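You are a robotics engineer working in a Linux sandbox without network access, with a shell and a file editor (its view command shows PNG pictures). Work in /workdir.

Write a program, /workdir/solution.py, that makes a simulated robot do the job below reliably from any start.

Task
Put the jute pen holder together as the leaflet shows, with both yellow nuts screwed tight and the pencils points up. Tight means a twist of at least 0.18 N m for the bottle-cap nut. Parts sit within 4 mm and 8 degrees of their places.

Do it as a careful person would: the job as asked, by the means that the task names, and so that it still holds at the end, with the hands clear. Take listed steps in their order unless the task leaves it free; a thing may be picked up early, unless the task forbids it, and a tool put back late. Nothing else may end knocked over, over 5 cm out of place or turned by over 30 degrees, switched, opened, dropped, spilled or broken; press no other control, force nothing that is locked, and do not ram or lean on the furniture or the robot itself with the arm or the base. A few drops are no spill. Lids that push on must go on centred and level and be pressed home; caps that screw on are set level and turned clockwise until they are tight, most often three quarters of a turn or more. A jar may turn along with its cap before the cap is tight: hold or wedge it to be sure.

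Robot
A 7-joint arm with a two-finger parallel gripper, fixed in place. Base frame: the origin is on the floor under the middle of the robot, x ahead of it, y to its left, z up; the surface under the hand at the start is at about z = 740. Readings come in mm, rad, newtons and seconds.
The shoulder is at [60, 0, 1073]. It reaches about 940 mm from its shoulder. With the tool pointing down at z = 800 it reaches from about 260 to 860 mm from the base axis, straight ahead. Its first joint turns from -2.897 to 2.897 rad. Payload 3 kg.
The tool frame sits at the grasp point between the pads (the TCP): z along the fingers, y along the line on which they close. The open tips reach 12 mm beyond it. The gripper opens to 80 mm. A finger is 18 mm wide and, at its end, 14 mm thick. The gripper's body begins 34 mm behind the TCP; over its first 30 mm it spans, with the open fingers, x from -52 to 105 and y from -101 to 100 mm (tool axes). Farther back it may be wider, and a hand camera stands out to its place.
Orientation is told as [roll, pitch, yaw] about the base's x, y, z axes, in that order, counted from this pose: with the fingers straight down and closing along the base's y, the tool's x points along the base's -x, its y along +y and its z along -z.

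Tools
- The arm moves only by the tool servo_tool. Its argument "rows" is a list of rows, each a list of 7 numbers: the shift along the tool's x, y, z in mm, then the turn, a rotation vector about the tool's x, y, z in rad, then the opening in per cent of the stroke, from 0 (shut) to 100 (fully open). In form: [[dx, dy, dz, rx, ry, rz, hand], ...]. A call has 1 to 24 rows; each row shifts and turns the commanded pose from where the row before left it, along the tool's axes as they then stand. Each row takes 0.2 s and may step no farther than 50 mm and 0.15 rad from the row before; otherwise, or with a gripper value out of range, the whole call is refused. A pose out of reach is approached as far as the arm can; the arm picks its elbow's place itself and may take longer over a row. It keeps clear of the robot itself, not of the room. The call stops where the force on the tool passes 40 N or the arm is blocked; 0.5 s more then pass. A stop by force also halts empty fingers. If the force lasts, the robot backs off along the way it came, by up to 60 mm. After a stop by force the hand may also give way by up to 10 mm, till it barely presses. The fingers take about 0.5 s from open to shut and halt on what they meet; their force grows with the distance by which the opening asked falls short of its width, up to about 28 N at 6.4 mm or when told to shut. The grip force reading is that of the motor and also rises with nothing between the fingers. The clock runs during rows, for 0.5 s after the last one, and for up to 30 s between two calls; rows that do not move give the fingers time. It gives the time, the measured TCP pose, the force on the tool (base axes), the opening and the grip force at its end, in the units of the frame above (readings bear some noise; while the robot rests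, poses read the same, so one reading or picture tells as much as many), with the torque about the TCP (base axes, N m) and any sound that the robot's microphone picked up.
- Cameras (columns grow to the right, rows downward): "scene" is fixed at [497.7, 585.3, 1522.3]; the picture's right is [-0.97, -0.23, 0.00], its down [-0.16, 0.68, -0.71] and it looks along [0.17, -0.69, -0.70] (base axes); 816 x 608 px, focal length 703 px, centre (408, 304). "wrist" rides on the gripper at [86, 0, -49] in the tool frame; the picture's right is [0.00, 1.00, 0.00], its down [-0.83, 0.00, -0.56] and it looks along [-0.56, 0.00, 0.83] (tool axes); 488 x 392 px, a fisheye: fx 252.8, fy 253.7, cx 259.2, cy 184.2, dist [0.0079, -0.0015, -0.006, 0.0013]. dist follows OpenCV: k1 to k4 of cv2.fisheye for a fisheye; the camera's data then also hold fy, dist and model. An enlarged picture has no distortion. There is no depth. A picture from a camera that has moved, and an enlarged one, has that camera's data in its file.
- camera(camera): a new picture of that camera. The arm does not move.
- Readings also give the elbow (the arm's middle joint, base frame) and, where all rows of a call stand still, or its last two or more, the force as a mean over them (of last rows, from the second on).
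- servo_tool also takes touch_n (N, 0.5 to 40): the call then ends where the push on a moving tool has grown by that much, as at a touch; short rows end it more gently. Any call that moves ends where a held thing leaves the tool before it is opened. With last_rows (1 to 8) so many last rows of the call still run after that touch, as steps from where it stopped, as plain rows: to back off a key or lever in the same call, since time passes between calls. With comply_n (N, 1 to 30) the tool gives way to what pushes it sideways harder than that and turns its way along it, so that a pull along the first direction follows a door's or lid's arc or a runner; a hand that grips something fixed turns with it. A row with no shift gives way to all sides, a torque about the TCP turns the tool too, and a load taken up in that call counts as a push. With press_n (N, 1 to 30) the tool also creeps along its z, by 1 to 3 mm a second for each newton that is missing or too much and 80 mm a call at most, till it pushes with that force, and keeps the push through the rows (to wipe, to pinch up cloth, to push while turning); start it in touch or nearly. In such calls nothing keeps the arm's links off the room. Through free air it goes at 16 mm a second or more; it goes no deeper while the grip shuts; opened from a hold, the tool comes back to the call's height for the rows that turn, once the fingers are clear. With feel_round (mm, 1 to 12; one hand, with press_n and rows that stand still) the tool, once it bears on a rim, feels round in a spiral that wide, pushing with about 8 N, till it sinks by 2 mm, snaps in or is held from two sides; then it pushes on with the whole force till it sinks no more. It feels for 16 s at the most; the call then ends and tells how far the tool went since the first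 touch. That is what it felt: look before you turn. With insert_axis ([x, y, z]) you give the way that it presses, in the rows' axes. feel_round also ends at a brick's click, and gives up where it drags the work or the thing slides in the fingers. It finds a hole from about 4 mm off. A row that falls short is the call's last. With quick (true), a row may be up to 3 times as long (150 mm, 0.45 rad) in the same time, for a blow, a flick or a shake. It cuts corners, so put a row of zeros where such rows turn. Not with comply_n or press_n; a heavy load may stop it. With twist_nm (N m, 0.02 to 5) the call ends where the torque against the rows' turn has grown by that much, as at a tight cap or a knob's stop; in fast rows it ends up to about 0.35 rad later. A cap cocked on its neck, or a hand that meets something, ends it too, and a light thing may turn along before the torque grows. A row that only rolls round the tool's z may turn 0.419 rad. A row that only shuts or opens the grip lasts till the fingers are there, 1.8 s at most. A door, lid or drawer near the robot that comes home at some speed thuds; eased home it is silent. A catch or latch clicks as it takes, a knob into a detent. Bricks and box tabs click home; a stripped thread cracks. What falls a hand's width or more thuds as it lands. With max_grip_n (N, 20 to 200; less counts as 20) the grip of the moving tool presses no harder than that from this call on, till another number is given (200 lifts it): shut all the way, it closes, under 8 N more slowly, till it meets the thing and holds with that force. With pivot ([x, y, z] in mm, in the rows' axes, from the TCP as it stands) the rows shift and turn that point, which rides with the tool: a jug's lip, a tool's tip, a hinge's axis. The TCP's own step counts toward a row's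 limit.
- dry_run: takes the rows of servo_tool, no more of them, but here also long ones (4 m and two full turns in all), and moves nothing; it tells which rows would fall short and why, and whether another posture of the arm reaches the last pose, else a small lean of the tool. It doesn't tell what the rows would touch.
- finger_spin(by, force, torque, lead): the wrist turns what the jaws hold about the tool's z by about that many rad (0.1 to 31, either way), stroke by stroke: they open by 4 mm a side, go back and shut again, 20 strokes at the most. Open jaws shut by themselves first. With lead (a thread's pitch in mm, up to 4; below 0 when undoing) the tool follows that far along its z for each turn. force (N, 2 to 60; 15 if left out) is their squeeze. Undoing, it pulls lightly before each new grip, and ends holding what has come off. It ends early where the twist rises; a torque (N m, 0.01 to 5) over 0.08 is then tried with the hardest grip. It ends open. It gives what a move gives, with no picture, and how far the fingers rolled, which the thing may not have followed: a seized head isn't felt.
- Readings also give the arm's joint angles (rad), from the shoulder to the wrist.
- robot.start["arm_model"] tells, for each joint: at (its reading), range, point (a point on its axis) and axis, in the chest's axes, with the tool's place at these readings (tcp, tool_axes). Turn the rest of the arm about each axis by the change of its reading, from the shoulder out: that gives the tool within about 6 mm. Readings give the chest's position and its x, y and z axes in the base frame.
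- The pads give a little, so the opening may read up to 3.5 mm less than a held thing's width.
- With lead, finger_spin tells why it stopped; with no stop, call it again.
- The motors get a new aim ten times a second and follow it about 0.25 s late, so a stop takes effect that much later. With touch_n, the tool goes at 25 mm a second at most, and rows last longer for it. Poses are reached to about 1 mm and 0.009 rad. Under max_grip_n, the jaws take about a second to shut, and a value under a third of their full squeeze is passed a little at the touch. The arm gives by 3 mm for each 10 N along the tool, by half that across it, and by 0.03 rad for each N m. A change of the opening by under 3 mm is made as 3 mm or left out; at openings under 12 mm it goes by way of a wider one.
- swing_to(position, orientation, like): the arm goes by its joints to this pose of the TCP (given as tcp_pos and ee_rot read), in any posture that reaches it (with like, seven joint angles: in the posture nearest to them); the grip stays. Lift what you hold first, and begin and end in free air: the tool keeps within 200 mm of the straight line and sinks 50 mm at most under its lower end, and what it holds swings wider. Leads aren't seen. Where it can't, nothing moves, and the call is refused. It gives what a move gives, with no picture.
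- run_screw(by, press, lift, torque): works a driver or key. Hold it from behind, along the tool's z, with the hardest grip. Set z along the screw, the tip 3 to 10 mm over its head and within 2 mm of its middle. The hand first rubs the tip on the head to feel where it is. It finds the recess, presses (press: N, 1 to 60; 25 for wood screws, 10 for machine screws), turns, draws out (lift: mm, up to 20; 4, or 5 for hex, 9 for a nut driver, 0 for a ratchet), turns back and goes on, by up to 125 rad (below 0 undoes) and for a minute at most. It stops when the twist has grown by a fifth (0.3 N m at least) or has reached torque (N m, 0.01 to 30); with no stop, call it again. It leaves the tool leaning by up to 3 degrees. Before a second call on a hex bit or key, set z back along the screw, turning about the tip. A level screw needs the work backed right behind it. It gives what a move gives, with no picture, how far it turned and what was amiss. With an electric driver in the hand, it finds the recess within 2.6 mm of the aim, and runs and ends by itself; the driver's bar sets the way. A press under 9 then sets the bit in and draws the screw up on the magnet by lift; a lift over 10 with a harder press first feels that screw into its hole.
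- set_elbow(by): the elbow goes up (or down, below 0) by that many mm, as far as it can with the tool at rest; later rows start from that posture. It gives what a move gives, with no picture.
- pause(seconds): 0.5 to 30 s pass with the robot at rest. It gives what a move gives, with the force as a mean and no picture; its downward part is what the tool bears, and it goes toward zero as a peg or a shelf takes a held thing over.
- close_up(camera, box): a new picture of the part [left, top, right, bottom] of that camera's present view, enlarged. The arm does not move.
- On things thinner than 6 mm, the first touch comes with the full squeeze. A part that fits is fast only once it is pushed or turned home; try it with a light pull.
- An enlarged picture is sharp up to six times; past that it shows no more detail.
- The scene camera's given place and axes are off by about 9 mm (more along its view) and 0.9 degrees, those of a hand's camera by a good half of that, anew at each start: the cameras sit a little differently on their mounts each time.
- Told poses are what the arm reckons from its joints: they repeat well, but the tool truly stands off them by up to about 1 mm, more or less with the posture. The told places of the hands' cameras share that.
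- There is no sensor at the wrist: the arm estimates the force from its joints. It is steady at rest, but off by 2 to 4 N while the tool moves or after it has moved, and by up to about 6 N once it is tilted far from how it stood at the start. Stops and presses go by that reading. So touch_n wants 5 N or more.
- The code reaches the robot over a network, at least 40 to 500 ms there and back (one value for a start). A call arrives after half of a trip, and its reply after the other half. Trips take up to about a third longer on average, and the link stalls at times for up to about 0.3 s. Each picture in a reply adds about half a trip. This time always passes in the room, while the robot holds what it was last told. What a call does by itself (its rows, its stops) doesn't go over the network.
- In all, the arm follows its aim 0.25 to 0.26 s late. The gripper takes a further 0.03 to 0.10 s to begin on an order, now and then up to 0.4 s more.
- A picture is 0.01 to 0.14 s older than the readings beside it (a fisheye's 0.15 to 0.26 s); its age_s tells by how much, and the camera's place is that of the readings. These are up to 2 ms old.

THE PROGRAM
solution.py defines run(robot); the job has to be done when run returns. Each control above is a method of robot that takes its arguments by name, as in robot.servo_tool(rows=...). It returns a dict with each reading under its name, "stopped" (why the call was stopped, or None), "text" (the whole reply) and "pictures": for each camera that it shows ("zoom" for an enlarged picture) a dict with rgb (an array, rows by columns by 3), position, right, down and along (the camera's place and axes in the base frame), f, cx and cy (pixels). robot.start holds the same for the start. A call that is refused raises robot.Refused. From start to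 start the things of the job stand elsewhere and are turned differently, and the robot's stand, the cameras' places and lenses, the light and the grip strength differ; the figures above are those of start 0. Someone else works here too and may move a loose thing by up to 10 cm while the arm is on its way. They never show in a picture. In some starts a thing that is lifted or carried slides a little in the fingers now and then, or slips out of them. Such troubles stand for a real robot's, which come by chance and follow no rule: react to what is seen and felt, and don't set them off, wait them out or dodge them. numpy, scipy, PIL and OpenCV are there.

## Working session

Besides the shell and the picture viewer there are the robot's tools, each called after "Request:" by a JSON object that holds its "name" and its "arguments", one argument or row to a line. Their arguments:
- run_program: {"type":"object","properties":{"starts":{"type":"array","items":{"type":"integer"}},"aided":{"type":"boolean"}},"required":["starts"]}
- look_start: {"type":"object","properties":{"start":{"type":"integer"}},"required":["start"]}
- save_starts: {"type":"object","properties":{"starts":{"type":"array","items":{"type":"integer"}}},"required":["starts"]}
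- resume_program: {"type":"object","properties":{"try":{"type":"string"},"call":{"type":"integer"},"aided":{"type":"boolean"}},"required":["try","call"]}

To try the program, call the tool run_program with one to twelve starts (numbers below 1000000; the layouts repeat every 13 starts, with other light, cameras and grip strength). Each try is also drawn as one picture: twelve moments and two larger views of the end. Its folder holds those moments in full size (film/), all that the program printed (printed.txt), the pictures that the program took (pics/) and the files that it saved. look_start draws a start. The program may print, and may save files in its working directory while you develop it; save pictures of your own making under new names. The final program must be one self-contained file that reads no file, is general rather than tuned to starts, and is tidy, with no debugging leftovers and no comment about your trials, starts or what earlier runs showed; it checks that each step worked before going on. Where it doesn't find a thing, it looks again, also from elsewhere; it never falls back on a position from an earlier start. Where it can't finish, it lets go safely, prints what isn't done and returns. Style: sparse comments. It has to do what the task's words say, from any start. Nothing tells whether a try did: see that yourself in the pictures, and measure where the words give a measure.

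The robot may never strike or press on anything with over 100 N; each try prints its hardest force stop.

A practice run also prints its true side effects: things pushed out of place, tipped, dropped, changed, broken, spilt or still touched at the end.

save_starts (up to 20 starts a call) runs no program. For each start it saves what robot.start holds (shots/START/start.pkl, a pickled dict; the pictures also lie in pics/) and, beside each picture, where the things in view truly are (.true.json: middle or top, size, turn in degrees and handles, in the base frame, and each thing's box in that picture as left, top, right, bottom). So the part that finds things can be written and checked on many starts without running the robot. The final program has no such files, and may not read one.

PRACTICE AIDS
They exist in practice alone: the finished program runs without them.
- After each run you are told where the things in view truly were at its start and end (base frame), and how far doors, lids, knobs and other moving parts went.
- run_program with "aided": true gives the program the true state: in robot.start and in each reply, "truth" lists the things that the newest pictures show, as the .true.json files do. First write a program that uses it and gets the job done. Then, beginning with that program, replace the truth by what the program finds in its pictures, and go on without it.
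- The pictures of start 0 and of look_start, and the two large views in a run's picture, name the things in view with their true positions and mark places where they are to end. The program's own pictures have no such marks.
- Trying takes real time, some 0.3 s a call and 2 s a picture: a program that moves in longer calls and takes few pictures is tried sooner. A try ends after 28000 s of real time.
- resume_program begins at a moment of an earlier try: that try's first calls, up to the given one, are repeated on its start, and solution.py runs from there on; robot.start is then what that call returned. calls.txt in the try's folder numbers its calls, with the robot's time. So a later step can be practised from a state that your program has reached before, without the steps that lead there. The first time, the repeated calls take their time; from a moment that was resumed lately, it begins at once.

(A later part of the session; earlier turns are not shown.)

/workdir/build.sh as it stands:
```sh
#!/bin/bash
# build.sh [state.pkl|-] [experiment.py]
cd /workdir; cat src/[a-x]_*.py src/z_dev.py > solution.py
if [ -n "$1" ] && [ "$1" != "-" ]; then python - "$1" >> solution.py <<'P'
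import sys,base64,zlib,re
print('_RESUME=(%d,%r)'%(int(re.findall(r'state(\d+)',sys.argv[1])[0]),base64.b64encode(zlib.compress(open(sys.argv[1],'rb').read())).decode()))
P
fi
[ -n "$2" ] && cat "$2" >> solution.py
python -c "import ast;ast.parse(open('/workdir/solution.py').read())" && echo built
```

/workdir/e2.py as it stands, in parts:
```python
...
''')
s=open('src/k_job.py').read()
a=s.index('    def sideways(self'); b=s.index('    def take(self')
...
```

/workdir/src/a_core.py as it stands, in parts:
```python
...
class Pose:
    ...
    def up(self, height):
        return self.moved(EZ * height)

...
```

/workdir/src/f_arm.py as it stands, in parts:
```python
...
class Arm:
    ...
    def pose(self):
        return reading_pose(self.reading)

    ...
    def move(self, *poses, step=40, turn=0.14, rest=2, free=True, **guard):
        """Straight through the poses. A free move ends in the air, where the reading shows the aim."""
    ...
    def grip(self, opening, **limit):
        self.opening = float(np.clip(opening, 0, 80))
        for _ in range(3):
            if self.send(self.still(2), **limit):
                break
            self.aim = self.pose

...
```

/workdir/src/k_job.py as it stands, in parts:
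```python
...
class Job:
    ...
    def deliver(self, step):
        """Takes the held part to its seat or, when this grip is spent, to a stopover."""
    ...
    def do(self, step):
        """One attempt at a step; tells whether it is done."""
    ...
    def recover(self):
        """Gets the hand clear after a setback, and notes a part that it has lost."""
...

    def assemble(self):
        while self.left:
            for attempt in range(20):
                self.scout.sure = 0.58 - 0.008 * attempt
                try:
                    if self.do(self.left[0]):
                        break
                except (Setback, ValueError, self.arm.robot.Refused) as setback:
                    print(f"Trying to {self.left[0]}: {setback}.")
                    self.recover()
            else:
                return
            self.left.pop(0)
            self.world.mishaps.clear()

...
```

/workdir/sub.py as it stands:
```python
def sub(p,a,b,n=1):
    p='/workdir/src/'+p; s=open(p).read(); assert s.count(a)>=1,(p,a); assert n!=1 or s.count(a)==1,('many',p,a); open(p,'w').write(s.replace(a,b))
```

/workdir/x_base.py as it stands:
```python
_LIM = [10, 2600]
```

```bash
cd /workdir && cat src/e_fit.py src/g_chart.py
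```

```text
# ---------------------------------------------------------------- fitting outlines

# hue and its tolerance in degrees, least and most saturation
PAINTS = {
    "teal": (177, 20, 0.28, 1.0),
    "green": (105, 45, 0.28, 1.0),
    "red": (2, 13, 0.46, 1.0),
    "yellow": (49, 11, 0.52, 1.0),
    "orange": (22, 10, 0.64, 1.0),
    "blue": (226, 20, 0.28, 1.0),
    "brass": (48, 9, 0.38, 1.0),
    "block": (18, 9, 0.24, 0.70),
    "copper": (14, 18, 0.72, 1.0),
    "beech": (38, 7, 0.28, 0.62),
    "cedar": (35, 12, 0.15, 0.58),
    "twine": (31, 9, 0.22, 0.60),
    "wood": (31, 6, 0.24, 0.54),
    "marble": (0, 180, 0.0, 0.22),
    "paper": (0, 180, 0.0, 0.20),
    "thread": (0, 180, 0.0, 0.32),
    "insert": (0, 180, 0.0, 0.32),
    "steel": (0, 180, 0.0, 0.28),
    "finger": (0, 180, 0.0, 0.25),
}
WOOD = np.array([1.0, 0.8, 0.59])
DARK = ("hole", "pad")
CLOSE_TO_WOOD = ("beech", "cedar", "twine")
BLEACHED = ("yellow", "orange", "red", "beech")


def soft(x):
    return 0.5 + 0.5 * np.tanh(x)


def likeness(rgb, paint):
    hue, tolerance, least, most = PAINTS[paint]
    hsv = cv2.cvtColor(np.ascontiguousarray(rgb, np.float32), cv2.COLOR_RGB2HSV)
    glare = soft((rgb[..., 0] - 238) / 8) if paint in BLEACHED else 0
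    off = np.abs((hsv[..., 0] - hue - 8 * glare + 180) % 360 - 180)
    like = soft((tolerance + 8 * glare - off) / 2.5) if tolerance < 180 else np.ones_like(off)
    if least > 0:
        like = like * soft((hsv[..., 1] - least * (1 - 0.45 * glare)) / 0.05)
    if most < 1:
        like = like * soft((most - hsv[..., 1]) / 0.05)
    return like


def white_balance(views):
    """Gains that give the commonest colour, the table's, its usual tint."""
    pixels = np.vstack([view.rgb[view.clear][::7] for view in views]) + 1
    tints, tint = np.log(pixels / pixels[:, :1]), np.log(WOOD)
    for reach in (0.4, 0.15, 0.08, 0.08):
        near = np.abs(tints - tint).max(1) < reach
        if near.any():
            tint = np.median(tints[near], 0)
    return (WOOD / np.exp(tint)).astype(np.float32)


def side_score(paint, beyond, near, far):
    """How well colours on the two sides of an edge fit a paint on the near side."""
    if paint in DARK:
        return soft(np.log((far.sum(-1) + 20) / (near.sum(-1) + 20)) / 0.15 - 1)
    if paint not in PAINTS or (paint, beyond) == ("twine", "copper"):
        return np.ones(near.shape[:-1])
    score = 0.05 + 0.95 * likeness(near, paint)
    if not beyond and paint not in CLOSE_TO_WOOD:
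        score = score * (1 - 0.8 * likeness(far, paint))
    return score


class Outline:
    """Points where a thing's paint meets another in one view."""

    def __init__(self, view, camera, thing, others=(), step=2.0):
        self.view = view
        eye = thing.pose.inv()(camera.p)
        shapes = [s for solid in thing.solids if solid.paint for s in (solid, *solid.holes)]
        found = [shape.edges(eye, step) for shape in shapes]
        self.shape = np.concatenate([np.full(len(p), i) for i, (p, _) in enumerate(found)])
        self.points, tangents = (np.vstack(column) for column in zip(*found))
        self.across = unit(np.cross(tangents, self.points - eye))
        uv = view.project(thing.pose(self.points), camera)
        ahead = (thing.pose(self.points) - camera.p) @ camera.R[:, 2] > 10
        tangents = tangents[self.keep(view.inside(uv, 6) & ahead)]

        world, across = thing.pose(self.points), self.across @ thing.pose.R.T
        reach = np.linalg.norm(world - camera.p, axis=1)
        offsets = np.array([-1.0, -0.04, 0.04, 1.0])
        rays = unit(world + offsets[:, None, None] * across - camera.p).reshape(-1, 3)
        depth, paint, owner = (a.reshape(4, -1) for a in cast([thing, *others], camera.p, rays))
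        mine = (owner[1:3] == 0) & (np.abs(depth[1:3] - reach) < 2.5)
        clean = (paint[0] == paint[1]) & (paint[2] == paint[3]) & (paint[1] != paint[2])
        covered = ((owner > 0) & (depth < reach - 2.5)).any(0)
        painted = (mine & (paint[1:3] != "")).any(0)
        self.paints, self.foreign = paint[1:3].T, owner[1:3].T > 0
        tangents = tangents[self.keep(painted & clean & ~covered)]

        self.uv = view.project(thing.pose(self.points), camera)
        self.along = unit(view.project(thing.pose(self.points + 0.1 * tangents), camera) - self.uv)
        outward = (view.project(thing.pose(self.points + 0.1 * self.across), camera) - self.uv) * 10
        self.normal = self.along[:, ::-1] * (1, -1)
        self.scale = (outward * self.normal).sum(1)
        self.normal *= np.sign(self.scale)[:, None]
        self.scale = np.abs(self.scale)

    def keep(self, mask):
        for name in ("points", "across", "shape", "paints", "foreign"):
            if hasattr(self, name):
                setattr(self, name, getattr(self, name)[mask])
        return mask

    def scan(self, reach, taps):
        """Scores each place within reach (mm) across the outline as the edge."""
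        self.pitch = np.maximum(reach * self.scale / taps, 0.7)
        self.taps = taps
        offsets = np.arange(-taps - 3, taps + 4) * self.pitch[:, None]
        line = self.uv[:, None] + offsets[..., None] * self.normal[:, None]
        spread = np.maximum(0.3 * self.scale, 1)[:, None, None] * self.along[:, None]
        colour = np.mean([self.view.sample(line + k * spread) for k in (-1, -0.5, 0, 0.5, 1)], 0)
        slope = ndimage.gaussian_filter1d(colour, 1.1, axis=1, order=1)[:, 3:-3]
        self.slope = np.linalg.norm(slope, axis=-1)
        contrast = self.slope / (colour[:, 3:-3].mean(-1) + 25)
        self.score = contrast / (contrast + 0.04) * self.view.inside(line[:, 3:-3])
        for a, b in set(map(tuple, self.paints)):
            rows = (self.paints == (a, b)).all(1)
            before, after = colour[rows, :-6], colour[rows, 6:]
            for side, fits in enumerate((side_score(a, b, before, after), side_score(b, a, after, before))):
                self.score[rows] *= np.maximum(fits, 0.35 * self.foreign[rows, side, None])

    def match(self, expected, width):
        """Takes the best edge near each expected offset (pixels)."""
        rows = np.arange(len(self.uv))
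        slope = self.slope
        peak = np.zeros(slope.shape, bool)
        peak[:, 1:-1] = (slope[:, 1:-1] >= slope[:, :-2]) & (slope[:, 1:-1] > slope[:, 2:])
        offsets = np.arange(-self.taps, self.taps + 1) * self.pitch[:, None]
        width = np.maximum(width * self.scale, 1.5 * self.pitch)[:, None]
        value = peak * self.score * np.exp(-0.5 * ((offsets - expected[:, None]) / width) ** 2)
        best = np.clip(value.argmax(1), 1, 2 * self.taps - 1)
        a, b, c = (slope[rows, best + k] for k in (-1, 0, 1))
        fine = np.clip(0.5 * (a - c) / np.minimum(a - 2 * b + c, -1e-6), -0.5, 0.5)
        self.offset = offsets[rows, best] + fine * self.pitch
        self.weight = self.score[rows, best] * (value[rows, best] > 0.03)

    def shift(self, camera, pose):
        return ((self.view.project(pose(self.points), camera) - self.uv) * self.normal).sum(1)


class Sight:
    """A thing in a view; place(x) gives the camera's and the thing's pose for parameters x."""

    def __init__(self, view, thing, place, others=(), step=2.0):
        self.view, self.thing, self.place, self.others, self.step = view, thing, place, others, step

    def outline(self, x):
        camera, pose = self.place(x)
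        outline = Outline(self.view, camera, self.thing.at(pose), self.others, self.step)
        nudges = np.eye(len(x)) * 1e-4
        outline.jacobian = np.column_stack([outline.shift(*self.place(x + d)) / 1e-4 for d in nudges])
        return outline


def fit(sights, sigma, trials=None, reaches=(2.5, 1.0), x=None):
    """Parameters that lay the outlines on the pictures' edges, and the share of them that fits."""
    sigma = np.asarray(sigma, float)
    x = np.zeros(len(sigma)) if x is None else np.array(x, float)
    if trials is not None:
        total = np.zeros(len(trials))
        for o in (sight.outline(x) for sight in sights):
            if len(o.uv):
                shifts = trials @ o.jacobian.T
                o.scan(np.percentile(np.abs(shifts / o.scale).max(0), 80) + 1, 30)
                score = ndimage.maximum_filter1d(o.score, 3, axis=1)
                index = np.rint(shifts / o.pitch).astype(int) + o.taps
                valid = (index >= 0) & (index <= 2 * o.taps)
                total += (score[np.arange(len(o.uv)), np.clip(index, 0, 2 * o.taps)] * valid).sum(1)
        x = x + trials[(total * np.exp(-((trials / sigma) ** 2).sum(1) / 60)).argmax()]
    share = 0.0
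    for reach in reaches:
        outlines = [o for o in (sight.outline(x) for sight in sights) if len(o.uv)]
        if sum(len(o.uv) for o in outlines) < 10:
            return x, 0.0
        for o in outlines:
            o.scan(reach, 14)
        scale = np.concatenate([o.scale for o in outlines])
        jacobian = np.vstack([o.jacobian for o in outlines]) / scale[:, None]
        step = np.zeros(len(x))
        for width in reach * np.array([0.7, 0.4, 0.25]):
            for o in outlines:
                o.match(o.jacobian @ step, width)
            offset = np.concatenate([o.offset for o in outlines]) / scale
            weight = np.concatenate([o.weight for o in outlines])
            noise = np.hypot(0.5 * width, 0.4 / scale)
            for _ in range(4):
                error = offset - jacobian @ step
                w = weight / (1 + (error / noise) ** 2) ** 2 / (2 * noise) ** 2
                normal = (jacobian.T * w) @ jacobian + np.diag(sigma ** -2)
                step = np.linalg.solve(normal, jacobian.T @ (w * offset) - x / sigma ** 2)
        x = x + step
        error = offset - jacobian @ step
        share = np.mean(np.clip(weight * 5 - 0.75, 0, 1) * (np.abs(error) < np.hypot(0.4, 0.8 / scale)))
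    return x, float(share)


def grid(size, **axes):
    """Trial parameters: for each index ('i0', ...) a pair of reach and spacing."""
    ranges = [np.zeros(1)] * size
    for name, (reach, spacing) in axes.items():
        n = int(round(reach / spacing))
        ranges[int(name[1:])] = np.arange(-n, n + 1) * spacing
    return np.array(list(itertools.product(*ranges)))


# ---------------------------------------------------------------- searching the table

CELL = 2.5
MARKS = ("teal", "green", "red", "yellow", "orange", "blue", "brass", "block", "marble", "copper",
         "hole", "beech", "thread", "insert")
# paints that stand out by their brightness, and the size in pixels of the surroundings they are compared with
SHADES = {"hole": 5, "beech": 14, "insert": 14, "twine": 25}
DETAILS = {"", "hole", "cedar", "rim", "insert"}


def mark(view, paint):
    like = likeness(view.rgb, paint) if paint in PAINTS else 1
    if paint in SHADES:
        light = np.log(view.rgb.sum(-1) + 20)
        light -= cv2.GaussianBlur(light, (0, 0), SHADES[paint] * (4 if view.dist is None else 1))
        like = like * (soft((-0.25 - light) / 0.1) if paint in DARK else soft((light - 0.1) / 0.08))
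    return like.astype(np.float32)


def stencil(thing):
    """For each of a thing's paints: its height and where it shows from above."""
    reach = max(np.abs(thing.pose(s.edges(EZ, 10)[0])[:, :2]).max() for s in thing.solids) * 1.15 + 14
    axis = np.arange(-int(reach / CELL), int(reach / CELL) + 1) * CELL
    x, y = np.meshgrid(axis, axis)
    eye = EZ * 2e4
    rays = unit(np.column_stack([x.ravel(), y.ravel(), 0 * x.ravel()]) - eye)
    paints = cast([thing], eye, rays)[1]
    filled = [Solid(s.round, s.pose, s.half, "") for s in thing.solids]
    heights = eye[2] + rays[:, 2] * cast([Thing("", filled, thing.pose)], eye, rays)[0]
    marks = [paint for paint in MARKS if (paints == paint).sum() > 3] or ["twine"]
    return [(paint, round(np.median(heights[paints == paint])), (paints == paint).reshape(x.shape)) for paint in marks]


class Chart:
    """Wide views laid on level planes, to look for things by their paints."""

    def __init__(self, views, table, centre, reach):
        self.views, self.table = views, table
        axis = np.arange(-reach, reach, CELL)
        self.x, self.y = np.meshgrid(centre[0] + axis, centre[1] + axis)
        self.masks = [view.clear.astype(np.float32) for view in views]
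        self.places = {}

    def explain(self, thing):
        """Leaves out the pixels that show this thing."""
        for view, mask in zip(self.views, self.masks):
            mask *= view.uncovered([thing], 0)

    def samples(self, paint, height):
        if height not in self.places:
            points = np.stack([self.x, self.y, np.full(self.x.shape, self.table + height)], -1)
            self.places[height] = [view.project(points).astype(np.float32) for view in self.views]
        for view, mask, uv in zip(self.views, self.masks, self.places[height]):
            yield view.sample(uv, mark(view, paint)), view.sample(uv, mask) * view.inside(uv)

    def layer(self, paint, height):
        likes, seen = map(np.array, zip(*self.samples(paint, height)))
        count = seen.sum(0)
        return (likes * seen).sum(0) / (count + 0.3), count / (count + 0.3)

    def find(self, thing, yaws, count):
        """The likeliest poses, with scores, of a thing that rests on the table as given."""
        layers = [(*self.layer(paint, height), mask) for paint, height, mask in stencil(thing)]
        best, turn = np.full(self.x.shape, -1.0), np.zeros(self.x.shape)
        for yaw in yaws:
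            score = 0
            for like, seen, mask in layers:
                spin = cv2.getRotationMatrix2D((len(mask) // 2,) * 2, -yaw / DEG, 1)
                inner = cv2.warpAffine(mask.astype(np.float32), spin, mask.shape)
                away = ndimage.distance_transform_edt(inner < 0.5) * CELL
                outer = ((away > 4) & (away < 11)).astype(np.float32)
                shown = np.maximum(cv2.filter2D(seen, -1, inner / inner.sum()), 0.6)
                score = score + cv2.filter2D(like, -1, inner / inner.sum() - outer / outer.sum()) / shown
            better = score > best
            best[better], turn[better] = score[better], yaw
        found = []
        for _ in range(count):
            at = np.unravel_index(best.argmax(), best.shape)
            found.append((best[at] / len(layers), flat(self.x[at], self.y[at], self.table, turn[at]) * thing.pose))
            best[np.hypot(self.x - self.x[at], self.y - self.y[at]) < 26] = -1
        return found


class Silhouette:
    """Where a view shows a part's paints that the known things do not account for."""

    ALIKE = {"red": "copper", "orange": "copper", "copper": "red", "yellow": "brass", "thread": "marble"}

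    def __init__(self, view, thing, others):
        paints = {shape.paint for solid in thing.solids for shape in (solid, *solid.holes)} - DETAILS
        depth, known = view.render([view.hand, *others])
        doubtful = np.isin(known, ["paper", *paints, *(self.ALIKE.get(paint, paint) for paint in paints)])
        self.depth, doubtful = (cv2.resize(image.astype(np.float32), view.rgb.shape[1::-1])
                                for image in (np.minimum(depth, 1e3), ndimage.binary_dilation(doubtful)))
        like = np.max([mark(view, paint) for paint in paints], 0) * (1 - 0.65 * doubtful)
        self.view, self.like = view, 0.85 * like + 0.15 * cv2.GaussianBlur(like, (0, 0), view.f[0] / 60)

    def score(self, points):
        uv = self.view.project(points)
        hidden = self.view.sample(uv, self.depth) < np.linalg.norm(points - self.view.camera.p, axis=-1) - 3
        return np.where(hidden | ~self.view.inside(uv), 0.3, self.view.sample(uv, self.like))


def tumble(thing, views, others, centre, reach, count):
    """The likeliest poses, with scores, of a part that may lean any way above a place on the table."""
    rng = np.random.default_rng(len(views))
    silhouettes = [Silhouette(view, thing, others) for view in views]
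    points = rng.permutation(np.vstack([s.cloud for s in thing.solids if s.paint not in DETAILS]))[:70]
    pivot = points.mean(0)

    def score(places):
        return np.mean([s.score(places) for s in silhouettes], 0) * (places[..., 2] > centre[2] - 2)

    def rate(turns, places):
        return score((points - pivot) @ turns.transpose(0, 2, 1) + places[:, None]).mean(1)

    seeds = centre + rng.uniform((-reach, -reach, 0), (reach, reach, 160), (600, 600, 3))
    seeds = seeds.reshape(-1, 3)[np.argsort(-score(seeds).ravel())[:500]]
    turns = Rotation.from_quat(rng.normal(size=(6000, 4))).as_matrix()
    places = rng.choice(seeds, len(turns)) - np.einsum("nij,nj->ni", turns, rng.choice(points - pivot, len(turns)))
    scores = rate(turns, places)
    for size in np.geomspace(700, 150, 70):
        keep = np.argsort(-scores)[:int(size)]
        turns, places, scores = turns[keep], places[keep], scores[keep]
        steps = rng.normal(size=(len(keep), 6)) * rng.uniform(0, size / 700, (len(keep), 1))
        tried = Rotation.from_rotvec(0.3 * steps[:, :3]).as_matrix() @ turns, places + 9 * steps[:, 3:]
        rated = rate(*tried)
        better = rated > scores
        turns[better], places[better], scores[better] = tried[0][better], tried[1][better], rated[better]
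    found = []
    for _ in range(count):
        i = scores.argmax()
        found.append((scores[i], Pose(places[i] - turns[i] @ pivot, turns[i])))
        scores[(np.linalg.norm(places - places[i], axis=1) < 15) & (np.abs(turns[:, :, 2] @ turns[i, :, 2]) > 0.96)] = 0
    return found
```

```bash
cd /workdir && python - <<'P'
from sub import sub
s=open('src/k_job.py').read()
i=s.index('    def assemble(self):')
s=s[:i]+'''    def persist(self, step):
        """Attempts a step till it is done or there is no more hope; tells which."""
        for attempt in range(20):
            self.scout.sure = 0.58 - 0.008 * attempt
            try:
                if self.do(step):
                    return True
            except Exception as setback:
                print(f"Trying to {step}: {setback}.")
                self.recover()
            if self.scout.searches > 5:
                break
        return False

    def assemble(self):
        while self.left and self.persist(self.left[0]):
            self.left.pop(0)
            self.world.mishaps.clear()

    def stand_back(self):
        """Puts down whatever is still in the hand, and lifts the hand clear."""
        arm = self.arm
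        try:
            if self.mover.held:
                self.chances = 0
                self.deliver(self.left[0])
        except Exception as setback:
            print(f"Trying to put a part down: {setback}.")
        if arm.gripping:
            arm.move(arm.pose.up(self.world.table - arm.pose.p[2]), step=5, touch_n=6)
            arm.grip(arm.width + 14)
        arm.move(arm.pose.up(60), step=5, touch_n=12)


def run(robot):
    job = Job(robot)
    for stage in (job.assemble, job.stand_back):
        try:
            stage()
        except robot.Refused as refusal:
            print(f"The robot refused a move: {refusal}.")
    print("Not done: " + ", ".join(map(str, job.left)) + "." if job.left else "The pen holder is assembled.")
'''
open('src/k_job.py','w').write(s)
P
./build.sh - x_base.py; awk 'length>120{print FILENAME": "FNR": "length}' src/[a-x]_*.py
```

```text
built
src/i_move.py: 61: 123
src/j_scout.py: 118: 126
src/k_job.py: 75: 121
src/k_job.py: 239: 133
```

Request:
{"name": "run_program", "arguments": {
  "starts": [77,78,79,80,81,82,83,84,85,86,87,88],
  "aided": true
}}

```text
start 77: the program ran to its end; ended at 1008 s after 649 calls; force stops 0; side effects: none; picture: runs/026_start77/film.png
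truly, at the start (base frame, mm): marble pen holder base middle [534.0, 326.0, 773.0], turned -84.0 degrees; tall twine-wound can middle [434.0, 558.0, 798.0], turned -88.0 degrees; short twine-wound can middle [532.0, 551.0, 775.0], turned -34.0 degrees; white cotton reel middle [301.0, 450.0, 757.0], turned -87.0 degrees; white cotton reel middle [316.0, 539.0, 757.0], turned 3.0 degrees; plywood yoke middle [678.0, 336.0, 758.0], turned -87.0 degrees; red bangle middle [464.0, 84.0, 746.0], turned -85.0 degrees; green bangle middle [360.0, 181.0, 746.0], turned 138.0 degrees; green bangle middle [323.0, 71.0, 746.0], turned 148.0 degrees; red bangle middle [554.0, 128.0, 746.0], turned -120.0 degrees; orange divider middle [629.0, 539.0, 772.0], turned -87.0 degrees; blue divider middle [673.0, 541.0, 772.0], turned -87.0 degrees; red colouring pencil middle [667.0, 116.0, 758.0], turned -177.0 degrees; yellow colouring pencil middle [701.0, 118.0, 758.0], turned 3.0 degrees; blue colouring pencil middle [629.0, 114.0, 758.0], turned 3.0 degrees; bottle-cap nut middle [665.0, 643.0, 747.0], turned -3.0 degrees
truly, at the end (base frame, mm): marble pen holder base middle [533.0, 326.0, 773.0], turned -85.0 degrees; tall twine-wound can middle [547.0, 361.0, 816.0], turned -112.0 degrees; short twine-wound can middle [553.0, 295.0, 793.0], turned -57.0 degrees; white cotton reel middle [539.0, 433.0, 775.0], turned -91.0 degrees; white cotton reel middle [558.0, 224.0, 775.0], turned -91.0 degrees; plywood yoke middle [549.0, 327.0, 794.0], turned -85.0 degrees; red bangle middle [546.0, 360.0, 803.0], turned -60.0 degrees; green bangle middle [547.0, 362.0, 815.0], turned 143.0 degrees; green bangle middle [553.0, 294.0, 803.0], turned 93.0 degrees; red bangle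 middle [553.0, 296.0, 815.0], turned 156.0 degrees; orange divider middle [553.0, 294.0, 816.0], turned -85.0 degrees; blue divider middle [553.0, 294.0, 816.0], turned 5.0 degrees; red colouring pencil middle [487.0, 364.0, 828.0], turned 57.0 degrees; yellow colouring pencil middle [491.0, 322.0, 828.0], turned 75.0 degrees; blue colouring pencil middle [496.0, 280.0, 828.0], turned 69.0 degrees; bottle-cap nut middle [539.0, 432.0, 804.0], turned 58.0 degrees
calls 649 clock 1008.2 left 0 setbacks 0

start 78: the program ran to its end; ended at 1228 s after 651 calls; force stops 0; side effects: none; picture: runs/026_start78/film.png
truly, at the start (base frame, mm): marble pen holder base middle [678.0, -79.0, 773.0], turned -136.0 degrees; tall twine-wound can middle [807.0, 162.0, 798.0], turned -94.0 degrees; short twine-wound can middle [900.0, 121.0, 775.0], turned -110.0 degrees; white cotton reel middle [697.0, 173.0, 757.0], turned -174.0 degrees; white cotton reel middle [531.0, -177.0, 757.0], turned 7.0 degrees; plywood yoke middle [764.0, -166.0, 758.0], turned -134.0 degrees; red bangle middle [349.0, -275.0, 746.0], turned -34.0 degrees; green bangle middle [675.0, -253.0, 746.0], turned 59.0 degrees; green bangle middle [418.0, -29.0, 746.0], turned 107.0 degrees; red bangle middle [680.0, -404.0, 746.0], turned -27.0 degrees; orange divider middle [879.0, 7.0, 772.0], turned -134.0 degrees; blue divider middle [911.0, -23.0, 772.0], turned -134.0 degrees; red colouring pencil middle [594.0, -307.0, 758.0], turned 136.0 degrees; yellow colouring pencil middle [617.0, -334.0, 758.0], turned -44.0 degrees; blue colouring pencil middle [567.0, -281.0, 758.0], turned -44.0 degrees; bottle-cap nut middle [494.0, 71.0, 747.0], turned -160.0 degrees
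truly, at the end (base frame, mm): marble pen holder base middle [677.0, -78.0, 773.0], turned -136.0 degrees; tall twine-wound can middle [712.0, -67.0, 816.0], turned -109.0 degrees; short twine-wound can middle [664.0, -112.0, 793.0], turned -77.0 degrees; white cotton reel middle [613.0, -163.0, 775.0], turned 79.0 degrees; white cotton reel middle [764.0, -16.0, 775.0], turned 31.0 degrees; plywood yoke middle [688.0, -90.0, 794.0], turned -136.0 degrees; red bangle middle [712.0, -66.0, 803.0], turned 0.0 degrees; green bangle middle [712.0, -66.0, 815.0], turned 163.0 degrees; green bangle middle [664.0, -112.0, 803.0], turned 11.0 degrees; red bangle middle [665.0, -111.0, 815.0], turned 27.0 degrees; orange divider middle [664.0, -111.0, 816.0], turned -136.0 degrees; blue divider middle [664.0, -111.0, 816.0], turned -46.0 degrees; red colouring pencil middle [679.0, -19.0, 828.0], turned -35.0 degrees; yellow colouring pencil middle [649.0, -48.0, 828.0], turned 30.0 degrees; blue colouring pencil middle [619.0, -78.0, 828.0], turned 29.0 degrees; bottle-cap nut middle [613.0, -162.0, 804.0], turned 140.0 degrees
calls 651 clock 1228.0 left 0 setbacks 0

start 79: the program ran to its end; ended at 1036 s after 675 calls; force stops 0; side effects: none; picture: runs/026_start79/film.png
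truly, at the start (base frame, mm): marble pen holder base middle [281.0, -543.0, 773.0], turned 176.0 degrees; tall twine-wound can middle [551.0, -402.0, 798.0], turned 43.0 degrees; short twine-wound can middle [478.0, -555.0, 775.0], turned -91.0 degrees; white cotton reel middle [353.0, -367.0, 757.0], turned 56.0 degrees; white cotton reel middle [553.0, -591.0, 757.0], turned 168.0 degrees; plywood yoke middle [278.0, -686.0, 758.0], turned 178.0 degrees; red bangle middle [113.0, -444.0, 746.0], turned -2.0 degrees; green bangle middle [68.0, -548.0, 746.0], turned 11.0 degrees; green bangle middle [-15.0, -701.0, 746.0], turned -96.0 degrees; red bangle middle [129.0, -315.0, 746.0], turned 60.0 degrees; orange divider middle [485.0, -658.0, 772.0], turned 178.0 degrees; blue divider middle [483.0, -702.0, 772.0], turned 178.0 degrees; red colouring pencil middle [60.0, -653.0, 758.0], turned 88.0 degrees; yellow colouring pencil middle [59.0, -688.0, 758.0], turned -92.0 degrees; blue colouring pencil middle [62.0, -616.0, 758.0], turned -92.0 degrees; bottle-cap nut middle [264.0, -408.0, 747.0], turned 65.0 degrees
truly, at the end (base frame, mm): marble pen holder base middle [281.0, -543.0, 773.0], turned 176.0 degrees; tall twine-wound can middle [313.0, -561.0, 816.0], turned 19.0 degrees; short twine-wound can middle [247.0, -556.0, 793.0], turned -111.0 degrees; white cotton reel middle [385.0, -565.0, 775.0], turned 140.0 degrees; white cotton reel middle [176.0, -552.0, 775.0], turned -135.0 degrees; plywood yoke middle [280.0, -559.0, 794.0], turned 176.0 degrees; red bangle middle [246.0, -556.0, 815.0], turned -66.0 degrees; green bangle middle [247.0, -558.0, 803.0], turned -13.0 degrees; green bangle middle [313.0, -562.0, 815.0], turned -10.0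 degrees; red bangle middle [312.0, -560.0, 803.0], turned 84.0 degrees; orange divider middle [247.0, -556.0, 816.0], turned 176.0 degrees; blue divider middle [246.0, -556.0, 816.0], turned -94.0 degrees; red colouring pencil middle [326.0, -505.0, 828.0], turned -65.0 degrees; yellow colouring pencil middle [284.0, -501.0, 828.0], turned -30.0 degrees; blue colouring pencil middle [242.0, -500.0, 828.0], turned -37.0 degrees; bottle-cap nut middle [176.0, -552.0, 804.0], turned 35.0 degrees
Trying to fit the reel: the reel sticks on its way down.
Trying to fit the reel: the way was blocked.
Trying to fit the reel: the reel has slid in the fingers.
calls 675 clock 1035.9 left 0 setbacks 3

start 80: the program ran to its end; ended at 1180 s after 648 calls; force stops 0; side effects: none; picture: runs/026_start80/film.png
truly, at the start (base frame, mm): marble pen holder base middle [613.0, 289.0, 773.0], turned -101.0 degrees; tall twine-wound can middle [613.0, 502.0, 798.0], turned -72.0 degrees; short twine-wound can middle [371.0, 407.0, 775.0], turned 125.0 degrees; white cotton reel middle [591.0, 583.0, 757.0], turned -76.0 degrees; white cotton reel middle [758.0, 528.0, 757.0], turned 46.0 degrees; plywood yoke middle [729.0, 244.0, 758.0], turned -95.0 degrees; red bangle middle [524.0, -23.0, 746.0], turned -152.0 degrees; green bangle middle [406.0, -7.0, 746.0], turned -159.0 degrees; green bangle middle [404.0, 96.0, 746.0], turned 97.0 degrees; red bangle middle [535.0, 76.0, 746.0], turned 17.0 degrees; orange divider middle [711.0, 452.0, 772.0], turned -95.0 degrees; blue divider middle [755.0, 448.0, 772.0], turned -95.0 degrees; red colouring pencil middle [685.0, 28.0, 758.0], turned 175.0 degrees; yellow colouring pencil middle [720.0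, 25.0, 758.0], turned -5.0 degrees; blue colouring pencil middle [648.0, 31.0, 758.0], turned -5.0 degrees; bottle-cap nut middle [479.0, 210.0, 747.0], turned -11.0 degrees
truly, at the end (base frame, mm): marble pen holder base middle [612.0, 291.0, 773.0], turned -101.0 degrees; tall twine-wound can middle [633.0, 320.0, 816.0], turned -83.0 degrees; short twine-wound can middle [620.0, 255.0, 793.0], turned 105.0 degrees; white cotton reel middle [648.0, 391.0, 775.0], turned -178.0 degrees; white cotton reel middle [607.0, 185.0, 775.0], turned 10.0 degrees; plywood yoke middle [627.0, 287.0, 794.0], turned -101.0 degrees; red bangle middle [633.0, 320.0, 803.0], turned -103.0 degrees; green bangle middle [621.0, 254.0, 803.0], turned 144.0 degrees; green bangle middle [632.0, 320.0, 815.0], turned 106.0 degrees; red bangle middle [619.0, 256.0, 815.0], turned -54.0 degrees; orange divider middle [620.0, 256.0, 816.0], turned -101.0 degrees; blue divider middle [620.0, 255.0, 816.0], turned -11.0 degrees; red colouring pencil middle [580.0, 340.0, 828.0], turned -2.0 degrees; yellow colouring pencil middle [572.0, 298.0, 829.0], turned 65.0 degrees; blue colouring pencil middle [564.0, 258.0, 829.0], turned 66.0 degrees; bottle-cap nut middle [607.0, 184.0, 804.0], turned -41.0 degrees
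calls 648 clock 1179.9 left 0 setbacks 0

start 81: the program ran to its end; ended at 1156 s after 626 calls; force stops 0; side effects: none; picture: runs/026_start81/film.png
truly, at the start (base frame, mm): marble pen holder base middle [508.0, 405.0, 773.0], turned -88.0 degrees; tall twine-wound can middle [293.0, 559.0, 798.0], turned -110.0 degrees; short twine-wound can middle [367.0, 645.0, 775.0], turned -180.0 degrees; white cotton reel middle [336.0, 451.0, 757.0], turned 21.0 degrees; white cotton reel middle [377.0, 229.0, 757.0], turned -142.0 degrees; plywood yoke middle [662.0, 361.0, 758.0], turned -90.0 degrees; red bangle middle [325.0, 367.0, 746.0], turned 68.0 degrees; green bangle middle [311.0, 167.0, 746.0], turned 179.0 degrees; green bangle middle [449.0, 170.0, 746.0], turned 99.0 degrees; red bangle middle [781.0, 153.0, 746.0], turned 171.0 degrees; orange divider middle [626.0, 567.0, 772.0], turned -90.0 degrees; blue divider middle [670.0, 566.0, 772.0], turned -90.0 degrees; red colouring pencil middle [636.0, 142.0, 758.0], turned 180.0 degrees; yellow colouring pencil middle [670.0, 142.0, 758.0], turned 0.0 degrees; blue colouring pencil middle [598.0, 142.0, 758.0], turned 0.0 degrees; bottle-cap nut middle [472.0, 706.0, 747.0], turned -72.0 degrees
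truly, at the end (base frame, mm): marble pen holder base middle [507.0, 405.0, 773.0], turned -88.0 degrees; tall twine-wound can middle [522.0, 440.0, 816.0], turned -138.0 degrees; short twine-wound can middle [524.0, 374.0, 793.0], turned 139.0 degrees; white cotton reel middle [526.0, 302.0, 775.0], turned -87.0 degrees; white cotton reel middle [520.0, 510.0, 775.0], turned -130.0 degrees; plywood yoke middle [523.0, 407.0, 794.0], turned -88.0 degrees; red bangle middle [522.0, 440.0, 803.0], turned 60.0 degrees; green bangle middle [525.0, 374.0, 803.0], turned 111.0 degrees; green bangle middle [522.0, 440.0, 815.0], turned 120.0 degrees; red bangle middle [524.0, 374.0, 815.0], turned -137.0 degrees; orange divider middle [525.0, 375.0, 816.0], turned -88.0 degrees; blue divider middle [524.0, 375.0, 816.0], turned 2.0 degrees; red colouring pencil middle [465.0, 446.0, 828.0], turned 4.0 degrees; yellow colouring pencil middle [466.0, 403.0, 828.0], turned 78.0 degrees; blue colouring pencil middle [469.0, 362.0, 829.0], turned 77.0 degrees; bottle-cap nut middle [520.0, 511.0, 804.0], turned 170.0 degrees
calls 626 clock 1155.8 left 0 setbacks 0

start 82: the program ran to its end; ended at 1395 s after 727 calls; force stops 0; side effects: none; picture: runs/026_start82/film.png
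truly, at the start (base frame, mm): marble pen holder base middle [488.0, 563.0, 773.0], turned -55.0 degrees; tall twine-wound can middle [261.0, 650.0, 798.0], turned -169.0 degrees; short twine-wound can middle [348.0, 542.0, 775.0], turned -25.0 degrees; white cotton reel middle [283.0, 441.0, 757.0], turned 63.0 degrees; white cotton reel middle [341.0, 744.0, 757.0], turned -2.0 degrees; plywood yoke middle [588.0, 630.0, 758.0], turned -52.0 degrees; red bangle middle [372.0, 332.0, 746.0], turned -95.0 degrees; green bangle middle [455.0, 266.0, 746.0], turned -116.0 degrees; green bangle middle [589.0, 413.0, 746.0], turned 35.0 degrees; red bangle middle [628.0, 328.0, 746.0], turned -116.0 degrees; orange divider middle [432.0, 769.0, 772.0], turned -52.0 degrees; blue divider middle [467.0, 796.0, 772.0], turned -52.0 degrees; red colouring pencil middle [704.0, 442.0, 758.0], turned -142.0 degrees; yellow colouring pencil middle [731.0, 463.0, 758.0], turned 38.0 degrees; blue colouring pencil middle [674.0, 419.0, 758.0], turned 38.0 degrees; bottle-cap nut middle [185.0, 744.0, 747.0], turned -125.0 degrees
truly, at the end (base frame, mm): marble pen holder base middle [486.0, 563.0, 773.0], turned -56.0 degrees; tall twine-wound can middle [481.0, 601.0, 816.0], turned 176.0 degrees; short twine-wound can middle [518.0, 546.0, 793.0], turned -28.0 degrees; white cotton reel middle [440.0, 660.0, 775.0], turned 168.0 degrees; white cotton reel middle [558.0, 486.0, 775.0], turned 11.0 degrees; plywood yoke middle [499.0, 573.0, 794.0], turned -56.0 degrees; red bangle middle [481.0, 600.0, 803.0], turned -41.0 degrees; green bangle middle [518.0, 546.0, 803.0], turned -162.0 degrees; green bangle middle [482.0, 601.0, 815.0], turned 109.0 degrees; red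 bangle middle [518.0, 547.0, 815.0], turned -142.0 degrees; orange divider middle [519.0, 546.0, 816.0], turned 126.0 degrees; blue divider middle [519.0, 545.0, 816.0], turned 35.0 degrees; red colouring pencil middle [427.0, 576.0, 828.0], turned 56.0 degrees; yellow colouring pencil middle [452.0, 540.0, 828.0], turned 87.0 degrees; blue colouring pencil middle [475.0, 506.0, 828.0], turned 86.0 degrees; bottle-cap nut middle [440.0, 659.0, 804.0], turned 62.0 degrees
calls 727 clock 1394.9 left 0 setbacks 0

start 83: the program ran to its end; ended at 1114 s after 648 calls; force stops 0; side effects: none; picture: runs/026_start83/film.png
truly, at the start (base frame, mm): marble pen holder base middle [603.0, -232.0, 773.0], turned -136.0 degrees; tall twine-wound can middle [848.0, -15.0, 798.0], turned -98.0 degrees; short twine-wound can middle [656.0, 87.0, 775.0], turned -57.0 degrees; white cotton reel middle [949.0, -65.0, 757.0], turned -70.0 degrees; white cotton reel middle [612.0, -93.0, 757.0], turned 159.0 degrees; plywood yoke middle [737.0, -311.0, 758.0], turned -135.0 degrees; red bangle middle [277.0, -283.0, 746.0], turned -78.0 degrees; green bangle middle [418.0, -378.0, 746.0], turned -87.0 degrees; green bangle middle [411.0, -197.0, 746.0], turned 157.0 degrees; red bangle middle [636.0, -410.0, 746.0], turned 23.0 degrees; orange divider middle [857.0, -141.0, 772.0], turned -135.0 degrees; blue divider middle [888.0, -172.0, 772.0], turned -135.0 degrees; red colouring pencil middle [565.0, -449.0, 758.0], turned 135.0 degrees; yellow colouring pencil middle [589.0, -473.0, 758.0], turned -45.0 degrees; blue colouring pencil middle [538.0, -422.0, 758.0], turned -45.0 degrees; bottle-cap nut middle [704.0, 13.0, 747.0], turned -31.0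 degrees
truly, at the end (base frame, mm): marble pen holder base middle [603.0, -230.0, 773.0], turned -136.0 degrees; tall twine-wound can middle [639.0, -218.0, 816.0], turned -124.0 degrees; short twine-wound can middle [591.0, -266.0, 793.0], turned -94.0 degrees; white cotton reel middle [540.0, -315.0, 775.0], turned 99.0 degrees; white cotton reel middle [690.0, -168.0, 775.0], turned -158.0 degrees; plywood yoke middle [615.0, -241.0, 794.0], turned -135.0 degrees; red bangle middle [638.0, -218.0, 803.0], turned -53.0 degrees; green bangle middle [639.0, -219.0, 815.0], turned -53.0 degrees; green bangle middle [590.0, -266.0, 803.0], turned 90.0 degrees; red bangle middle [591.0, -265.0, 815.0], turned -133.0 degrees; orange divider middle [591.0, -265.0, 816.0], turned -137.0 degrees; blue divider middle [592.0, -265.0, 816.0], turned -47.0 degrees; red colouring pencil middle [605.0, -172.0, 828.0], turned -18.0 degrees; yellow colouring pencil middle [575.0, -201.0, 829.0], turned 13.0 degrees; blue colouring pencil middle [540.0, -230.0, 829.0], turned 14.0 degrees; bottle-cap nut middle [690.0, -168.0, 804.0], turned -37.0 degrees
calls 648 clock 1113.9 left 0 setbacks 0

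start 84: the program ran to its end; ended at 1288 s after 663 calls; force stops 0; side effects: none; picture: runs/026_start84/film.png
truly, at the start (base frame, mm): marble pen holder base middle [517.0, 451.0, 773.0], turned -83.0 degrees; tall twine-wound can middle [303.0, 542.0, 798.0], turned 152.0 degrees; short twine-wound can middle [318.0, 667.0, 775.0], turned -55.0 degrees; white cotton reel middle [548.0, 632.0, 757.0], turned -8.0 degrees; white cotton reel middle [515.0, 710.0, 757.0], turned -127.0 degrees; plywood yoke middle [637.0, 457.0, 758.0], turned -88.0 degrees; red bangle middle [295.0, 454.0, 746.0], turned -94.0 degrees; green bangle middle [318.0, 342.0, 746.0], turned 82.0 degrees; green bangle middle [491.0, 187.0, 746.0], turned 69.0 degrees; red bangle middle [830.0, 216.0, 746.0], turned -9.0 degrees; orange divider middle [592.0, 660.0, 772.0], turned -88.0 degrees; blue divider middle [635.0, 662.0, 772.0], turned -88.0 degrees; red colouring pencil middle [622.0, 237.0, 758.0], turned -178.0 degrees; yellow colouring pencil middle [656.0, 238.0, 758.0], turned 2.0 degrees; blue colouring pencil middle [584.0, 235.0, 758.0], turned 2.0 degrees; bottle-cap nut middle [383.0, 531.0, 747.0], turned 92.0 degrees
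truly, at the end (base frame, mm): marble pen holder base middle [517.0, 451.0, 773.0], turned -83.0 degrees; tall twine-wound can middle [530.0, 486.0, 816.0], turned 129.0 degrees; short twine-wound can middle [538.0, 420.0, 793.0], turned -76.0 degrees; white cotton reel middle [521.0, 558.0, 775.0], turned -101.0 degrees; plywood yoke middle [534.0, 452.0, 794.0], turned -83.0 degrees; red bangle middle [530.0, 486.0, 803.0], turned -109.0 degrees; green bangle middle [537.0, 421.0, 803.0], turned -11.0 degrees; green bangle middle [529.0, 485.0, 815.0], turned 65.0 degrees; red bangle middle [537.0, 420.0, 815.0], turned 58.0 degrees; orange divider middle [538.0, 419.0, 816.0], turned -83.0 degrees; blue divider middle [538.0, 419.0, 816.0], turned 7.0 degrees; red colouring pencil middle [472.0, 489.0, 828.0], turned 5.0 degrees; yellow colouring pencil middle [477.0, 445.0, 828.0], turned 82.0 degrees; blue colouring pencil middle [481.0, 404.0, 828.0], turned 75.0 degrees; bottle-cap nut middle [521.0, 557.0, 804.0], turned 42.0 degrees; bottle-cap nut middle [545.0, 348.0, 804.0], turned -148.0 degrees
Trying to fit the blue divider: the blue divider has slid in the fingers.
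Trying to fit the blue divider: the blue divider has slid in the fingers.
calls 663 clock 1287.6 left 0 setbacks 2

start 85: the program ran to its end; ended at 512 s after 308 calls; force stops 0; side effects: none; picture: runs/026_start85/film.png
truly, at the start (base frame, mm): marble pen holder base middle [531.0, 382.0, 773.0], turned -106.0 degrees; tall twine-wound can middle [620.0, 639.0, 798.0], turned -77.0 degrees; short twine-wound can middle [499.0, 581.0, 775.0], turned -118.0 degrees; white cotton reel middle [349.0, 494.0, 757.0], turned 67.0 degrees; white cotton reel middle [706.0, 609.0, 757.0], turned -147.0 degrees; plywood yoke middle [682.0, 325.0, 758.0], turned -94.0 degrees; red bangle middle [673.0, 217.0, 746.0], turned -72.0 degrees; green bangle middle [731.0, 22.0, 746.0], turned -91.0 degrees; green bangle middle [314.0, 57.0, 746.0], turned 83.0 degrees; red bangle middle [488.0, 158.0, 746.0], turned 93.0 degrees; orange divider middle [659.0, 532.0, 772.0], turned -94.0 degrees; blue divider middle [703.0, 529.0, 772.0], turned -94.0 degrees; red colouring pencil middle [644.0, 108.0, 758.0], turned 176.0 degrees; yellow colouring pencil middle [678.0, 105.0, 758.0], turned -4.0 degrees; blue colouring pencil middle [606.0, 110.0, 758.0], turned -4.0 degrees; bottle-cap nut middle [377.0, 386.0, 747.0], turned 40.0 degrees
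truly, at the end (base frame, mm): marble pen holder base middle [531.0, 382.0, 773.0], turned -106.0 degrees; tall twine-wound can middle [620.0, 639.0, 798.0], turned -77.0 degrees; short twine-wound can middle [499.0, 581.0, 775.0], turned -118.0 degrees; white cotton reel middle [349.0, 494.0, 757.0], turned 67.0 degrees; white cotton reel middle [706.0, 609.0, 757.0], turned -147.0 degrees; plywood yoke middle [682.0, 325.0, 758.0], turned -94.0 degrees; red bangle middle [673.0, 217.0, 746.0], turned -72.0 degrees; green bangle middle [731.0, 22.0, 746.0], turned -91.0 degrees; green bangle middle [314.0, 57.0, 746.0], turned 83.0 degrees; red bangle middle [488.0, 158.0, 746.0], turned 93.0 degrees; orange divider middle [659.0, 532.0, 772.0], turned -94.0 degrees; blue divider middle [703.0, 529.0, 772.0], turned -94.0 degrees; red colouring pencil middle [644.0, 108.0, 758.0], turned 176.0 degrees; yellow colouring pencil middle [678.0, 105.0, 758.0], turned -4.0 degrees; blue colouring pencil middle [606.0, 110.0, 758.0], turned -4.0 degrees; bottle-cap nut middle [377.0, 386.0, 747.0], turned 40.0 degrees
Trying to fit the short can: the base or the yoke is not to be seen.
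Trying to fit the short can: the base or the yoke is not to be seen.
Trying to fit the short can: the base or the yoke is not to be seen.
Trying to fit the short can: the base or the yoke is not to be seen.
Trying to fit the short can: the base or the yoke is not to be seen.
Trying to fit the short can: the base or the yoke is not to be seen.
Trying to fit the short can: the base or the yoke is not to be seen.
Trying to fit the short can: the base or the yoke is not to be seen.
Trying to fit the short can: the base or the yoke is not to be seen.
Trying to fit the short can: the base or the yoke is not to be seen.
solution.py", line 1703, in take_stock
    raise Setback("the base or the yoke is not to be seen")
          ~~~~~~~^^^^^^^^^^^^^^^^^^^^^^^^^^^^^^^^^^^^^^^^^^
  File "solution.py", line 2502, in _sb
    if _S[n] > _LIM[0] or _S["clock"] > _LIM[1]: raise KeyboardInterrupt("dev abort")
                                                 ^^^^^^^^^^^^^^^^^^^^^^^^^^^^^^^^^^^^
KeyboardInterrupt: dev abort

calls 308 clock 510.5 left 18 setbacks 11

start 86: the program ran to its end; ended at 1145 s after 622 calls; force stops 0; side effects: none; picture: runs/026_start86/film.png
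truly, at the start (base frame, mm): marble pen holder base middle [591.0, 185.0, 773.0], turned -89.0 degrees; tall twine-wound can middle [344.0, 453.0, 798.0], turned -23.0 degrees; short twine-wound can middle [596.0, 483.0, 775.0], turned -33.0 degrees; white cotton reel middle [702.0, 475.0, 757.0], turned -173.0 degrees; white cotton reel middle [415.0, 22.0, 757.0], turned -138.0 degrees; plywood yoke middle [708.0, 182.0, 758.0], turned -83.0 degrees; red bangle middle [527.0, -107.0, 746.0], turned -113.0 degrees; green bangle middle [513.0, -234.0, 746.0], turned -117.0 degrees; green bangle middle [419.0, 93.0, 746.0], turned -73.0 degrees; red bangle middle [624.0, -115.0, 746.0], turned 89.0 degrees; orange divider middle [647.0, 381.0, 772.0], turned -83.0 degrees; blue divider middle [690.0, 387.0, 772.0], turned -83.0 degrees; red colouring pencil middle [711.0, -39.0, 758.0], turned -173.0 degrees; yellow colouring pencil middle [745.0, -34.0, 758.0], turned 7.0 degrees; blue colouring pencil middle [673.0, -43.0, 758.0], turned 7.0 degrees; bottle-cap nut middle [404.0, 349.0, 747.0], turned -31.0 degrees
truly, at the end (base frame, mm): marble pen holder base middle [590.0, 186.0, 773.0], turned -89.0 degrees; tall twine-wound can middle [606.0, 219.0, 816.0], turned 39.0 degrees; short twine-wound can middle [608.0, 154.0, 793.0], turned -33.0 degrees; white cotton reel middle [609.0, 82.0, 775.0], turned -73.0 degrees; white cotton reel middle [604.0, 291.0, 775.0], turned -84.0 degrees; plywood yoke middle [607.0, 185.0, 794.0], turned -89.0 degrees; red bangle middle [606.0, 218.0, 803.0], turned -102.0 degrees; green bangle middle [607.0, 220.0, 815.0], turned -68.0 degrees; green bangle middle [609.0, 153.0, 803.0], turned -132.0 degrees; red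 bangle middle [609.0, 153.0, 815.0], turned -20.0 degrees; orange divider middle [607.0, 154.0, 816.0], turned -88.0 degrees; blue divider middle [607.0, 153.0, 816.0], turned 2.0 degrees; red colouring pencil middle [548.0, 228.0, 828.0], turned 28.0 degrees; yellow colouring pencil middle [549.0, 185.0, 828.0], turned 59.0 degrees; blue colouring pencil middle [551.0, 143.0, 828.0], turned 52.0 degrees; bottle-cap nut middle [604.0, 291.0, 804.0], turned -109.0 degrees
calls 622 clock 1144.7 left 0 setbacks 0

start 87: the program ran to its end; ended at 1033 s after 652 calls; force stops 0; side effects: none; picture: runs/026_start87/film.png
truly, at the start (base frame, mm): marble pen holder base middle [589.0, 275.0, 773.0], turned -83.0 degrees; tall twine-wound can middle [663.0, 498.0, 798.0], turned -116.0 degrees; short twine-wound can middle [444.0, 515.0, 775.0], turned -165.0 degrees; white cotton reel middle [590.0, 526.0, 757.0], turned -92.0 degrees; white cotton reel middle [827.0, 419.0, 757.0], turned 110.0 degrees; plywood yoke middle [772.0, 256.0, 758.0], turned -94.0 degrees; red bangle middle [422.0, 341.0, 746.0], turned -152.0 degrees; green bangle middle [404.0, 53.0, 746.0], turned -60.0 degrees; green bangle middle [617.0, 80.0, 746.0], turned 131.0 degrees; red bangle middle [493.0, -85.0, 746.0], turned -1.0 degrees; orange divider middle [749.0, 463.0, 772.0], turned -94.0 degrees; blue divider middle [793.0, 460.0, 772.0], turned -94.0 degrees; red colouring pencil middle [732.0, 39.0, 758.0], turned 176.0 degrees; yellow colouring pencil middle [766.0, 36.0, 758.0], turned -4.0 degrees; blue colouring pencil middle [695.0, 41.0, 758.0], turned -4.0 degrees; bottle-cap nut middle [482.0, 60.0, 747.0], turned -14.0 degrees
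truly, at the end (base frame, mm): marble pen holder base middle [589.0, 276.0, 773.0], turned -84.0 degrees; tall twine-wound can middle [602.0, 311.0, 816.0], turned -131.0 degrees; short twine-wound can middle [610.0, 245.0, 793.0], turned 168.0 degrees; white cotton reel middle [594.0, 382.0, 775.0], turned 175.0 degrees; white cotton reel middle [617.0, 174.0, 775.0], turned -62.0 degrees; plywood yoke middle [606.0, 278.0, 794.0], turned -84.0 degrees; red bangle middle [611.0, 245.0, 815.0], turned 123.0 degrees; green bangle middle [611.0, 246.0, 803.0], turned -114.0 degrees; green bangle middle [601.0, 310.0, 815.0], turned -173.0 degrees; red bangle middle [601.0, 312.0, 803.0], turned 35.0 degrees; orange divider middle [611.0, 245.0, 816.0], turned -84.0 degrees; blue divider middle [610.0, 245.0, 816.0], turned 6.0 degrees; red colouring pencil middle [544.0, 313.0, 828.0], turned 29.0 degrees; yellow colouring pencil middle [549.0, 271.0, 828.0], turned 64.0 degrees; blue colouring pencil middle [553.0, 229.0, 828.0], turned 58.0 degrees; bottle-cap nut middle [594.0, 382.0, 804.0], turned 1.0 degrees
calls 652 clock 1033.4 left 0 setbacks 0

start 88: the program ran to its end; ended at 1297 s after 663 calls; force stops 0; side effects: none; picture: runs/026_start88/film.png
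truly, at the start (base frame, mm): marble pen holder base middle [713.0, 172.0, 773.0], turned -94.0 degrees; tall twine-wound can middle [779.0, 463.0, 798.0], turned -134.0 degrees; short twine-wound can middle [672.0, 370.0, 775.0], turned -139.0 degrees; white cotton reel middle [712.0, 465.0, 757.0], turned 104.0 degrees; white cotton reel middle [490.0, 102.0, 757.0], turned 65.0 degrees; plywood yoke middle [843.0, 174.0, 758.0], turned -90.0 degrees; red bangle middle [531.0, 211.0, 746.0], turned 150.0 degrees; green bangle middle [643.0, -58.0, 746.0], turned 71.0 degrees; green bangle middle [579.0, 96.0, 746.0], turned -2.0 degrees; red bangle middle [500.0, -89.0, 746.0], turned 122.0 degrees; orange divider middle [805.0, 379.0, 772.0], turned -90.0 degrees; blue divider middle [849.0, 379.0, 772.0], turned -90.0 degrees; red colouring pencil middle [820.0, -46.0, 758.0], turned -180.0 degrees; yellow colouring pencil middle [854.0, -45.0, 758.0], turned 0.0 degrees; blue colouring pencil middle [782.0, -46.0, 758.0], turned 0.0 degrees; bottle-cap nut middle [522.0, 457.0, 747.0], turned -154.0 degrees
truly, at the end (base frame, mm): marble pen holder base middle [712.0, 174.0, 773.0], turned -94.0 degrees; tall twine-wound can middle [730.0, 205.0, 816.0], turned -107.0 degrees; short twine-wound can middle [724.0, 140.0, 793.0], turned -154.0 degrees; white cotton reel middle [719.0, 67.0, 775.0], turned 119.0 degrees; white cotton reel middle [735.0, 277.0, 775.0], turned 100.0 degrees; plywood yoke middle [728.0, 172.0, 794.0], turned -94.0 degrees; red bangle middle [725.0, 140.0, 815.0], turned 75.0 degrees; green bangle middle [732.0, 205.0, 815.0], turned 97.0 degrees; green bangle middle [725.0, 140.0, 803.0], turned -69.0 degrees; red bangle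 middle [730.0, 206.0, 803.0], turned 148.0 degrees; orange divider middle [724.0, 140.0, 816.0], turned -94.0 degrees; blue divider middle [725.0, 140.0, 816.0], turned -4.0 degrees; red colouring pencil middle [674.0, 219.0, 828.0], turned 18.0 degrees; yellow colouring pencil middle [671.0, 177.0, 828.0], turned 48.0 degrees; blue colouring pencil middle [668.0, 136.0, 828.0], turned 59.0 degrees; bottle-cap nut middle [720.0, 68.0, 804.0], turned 110.0 degrees
calls 663 clock 1297.2 left 0 setbacks 0
```

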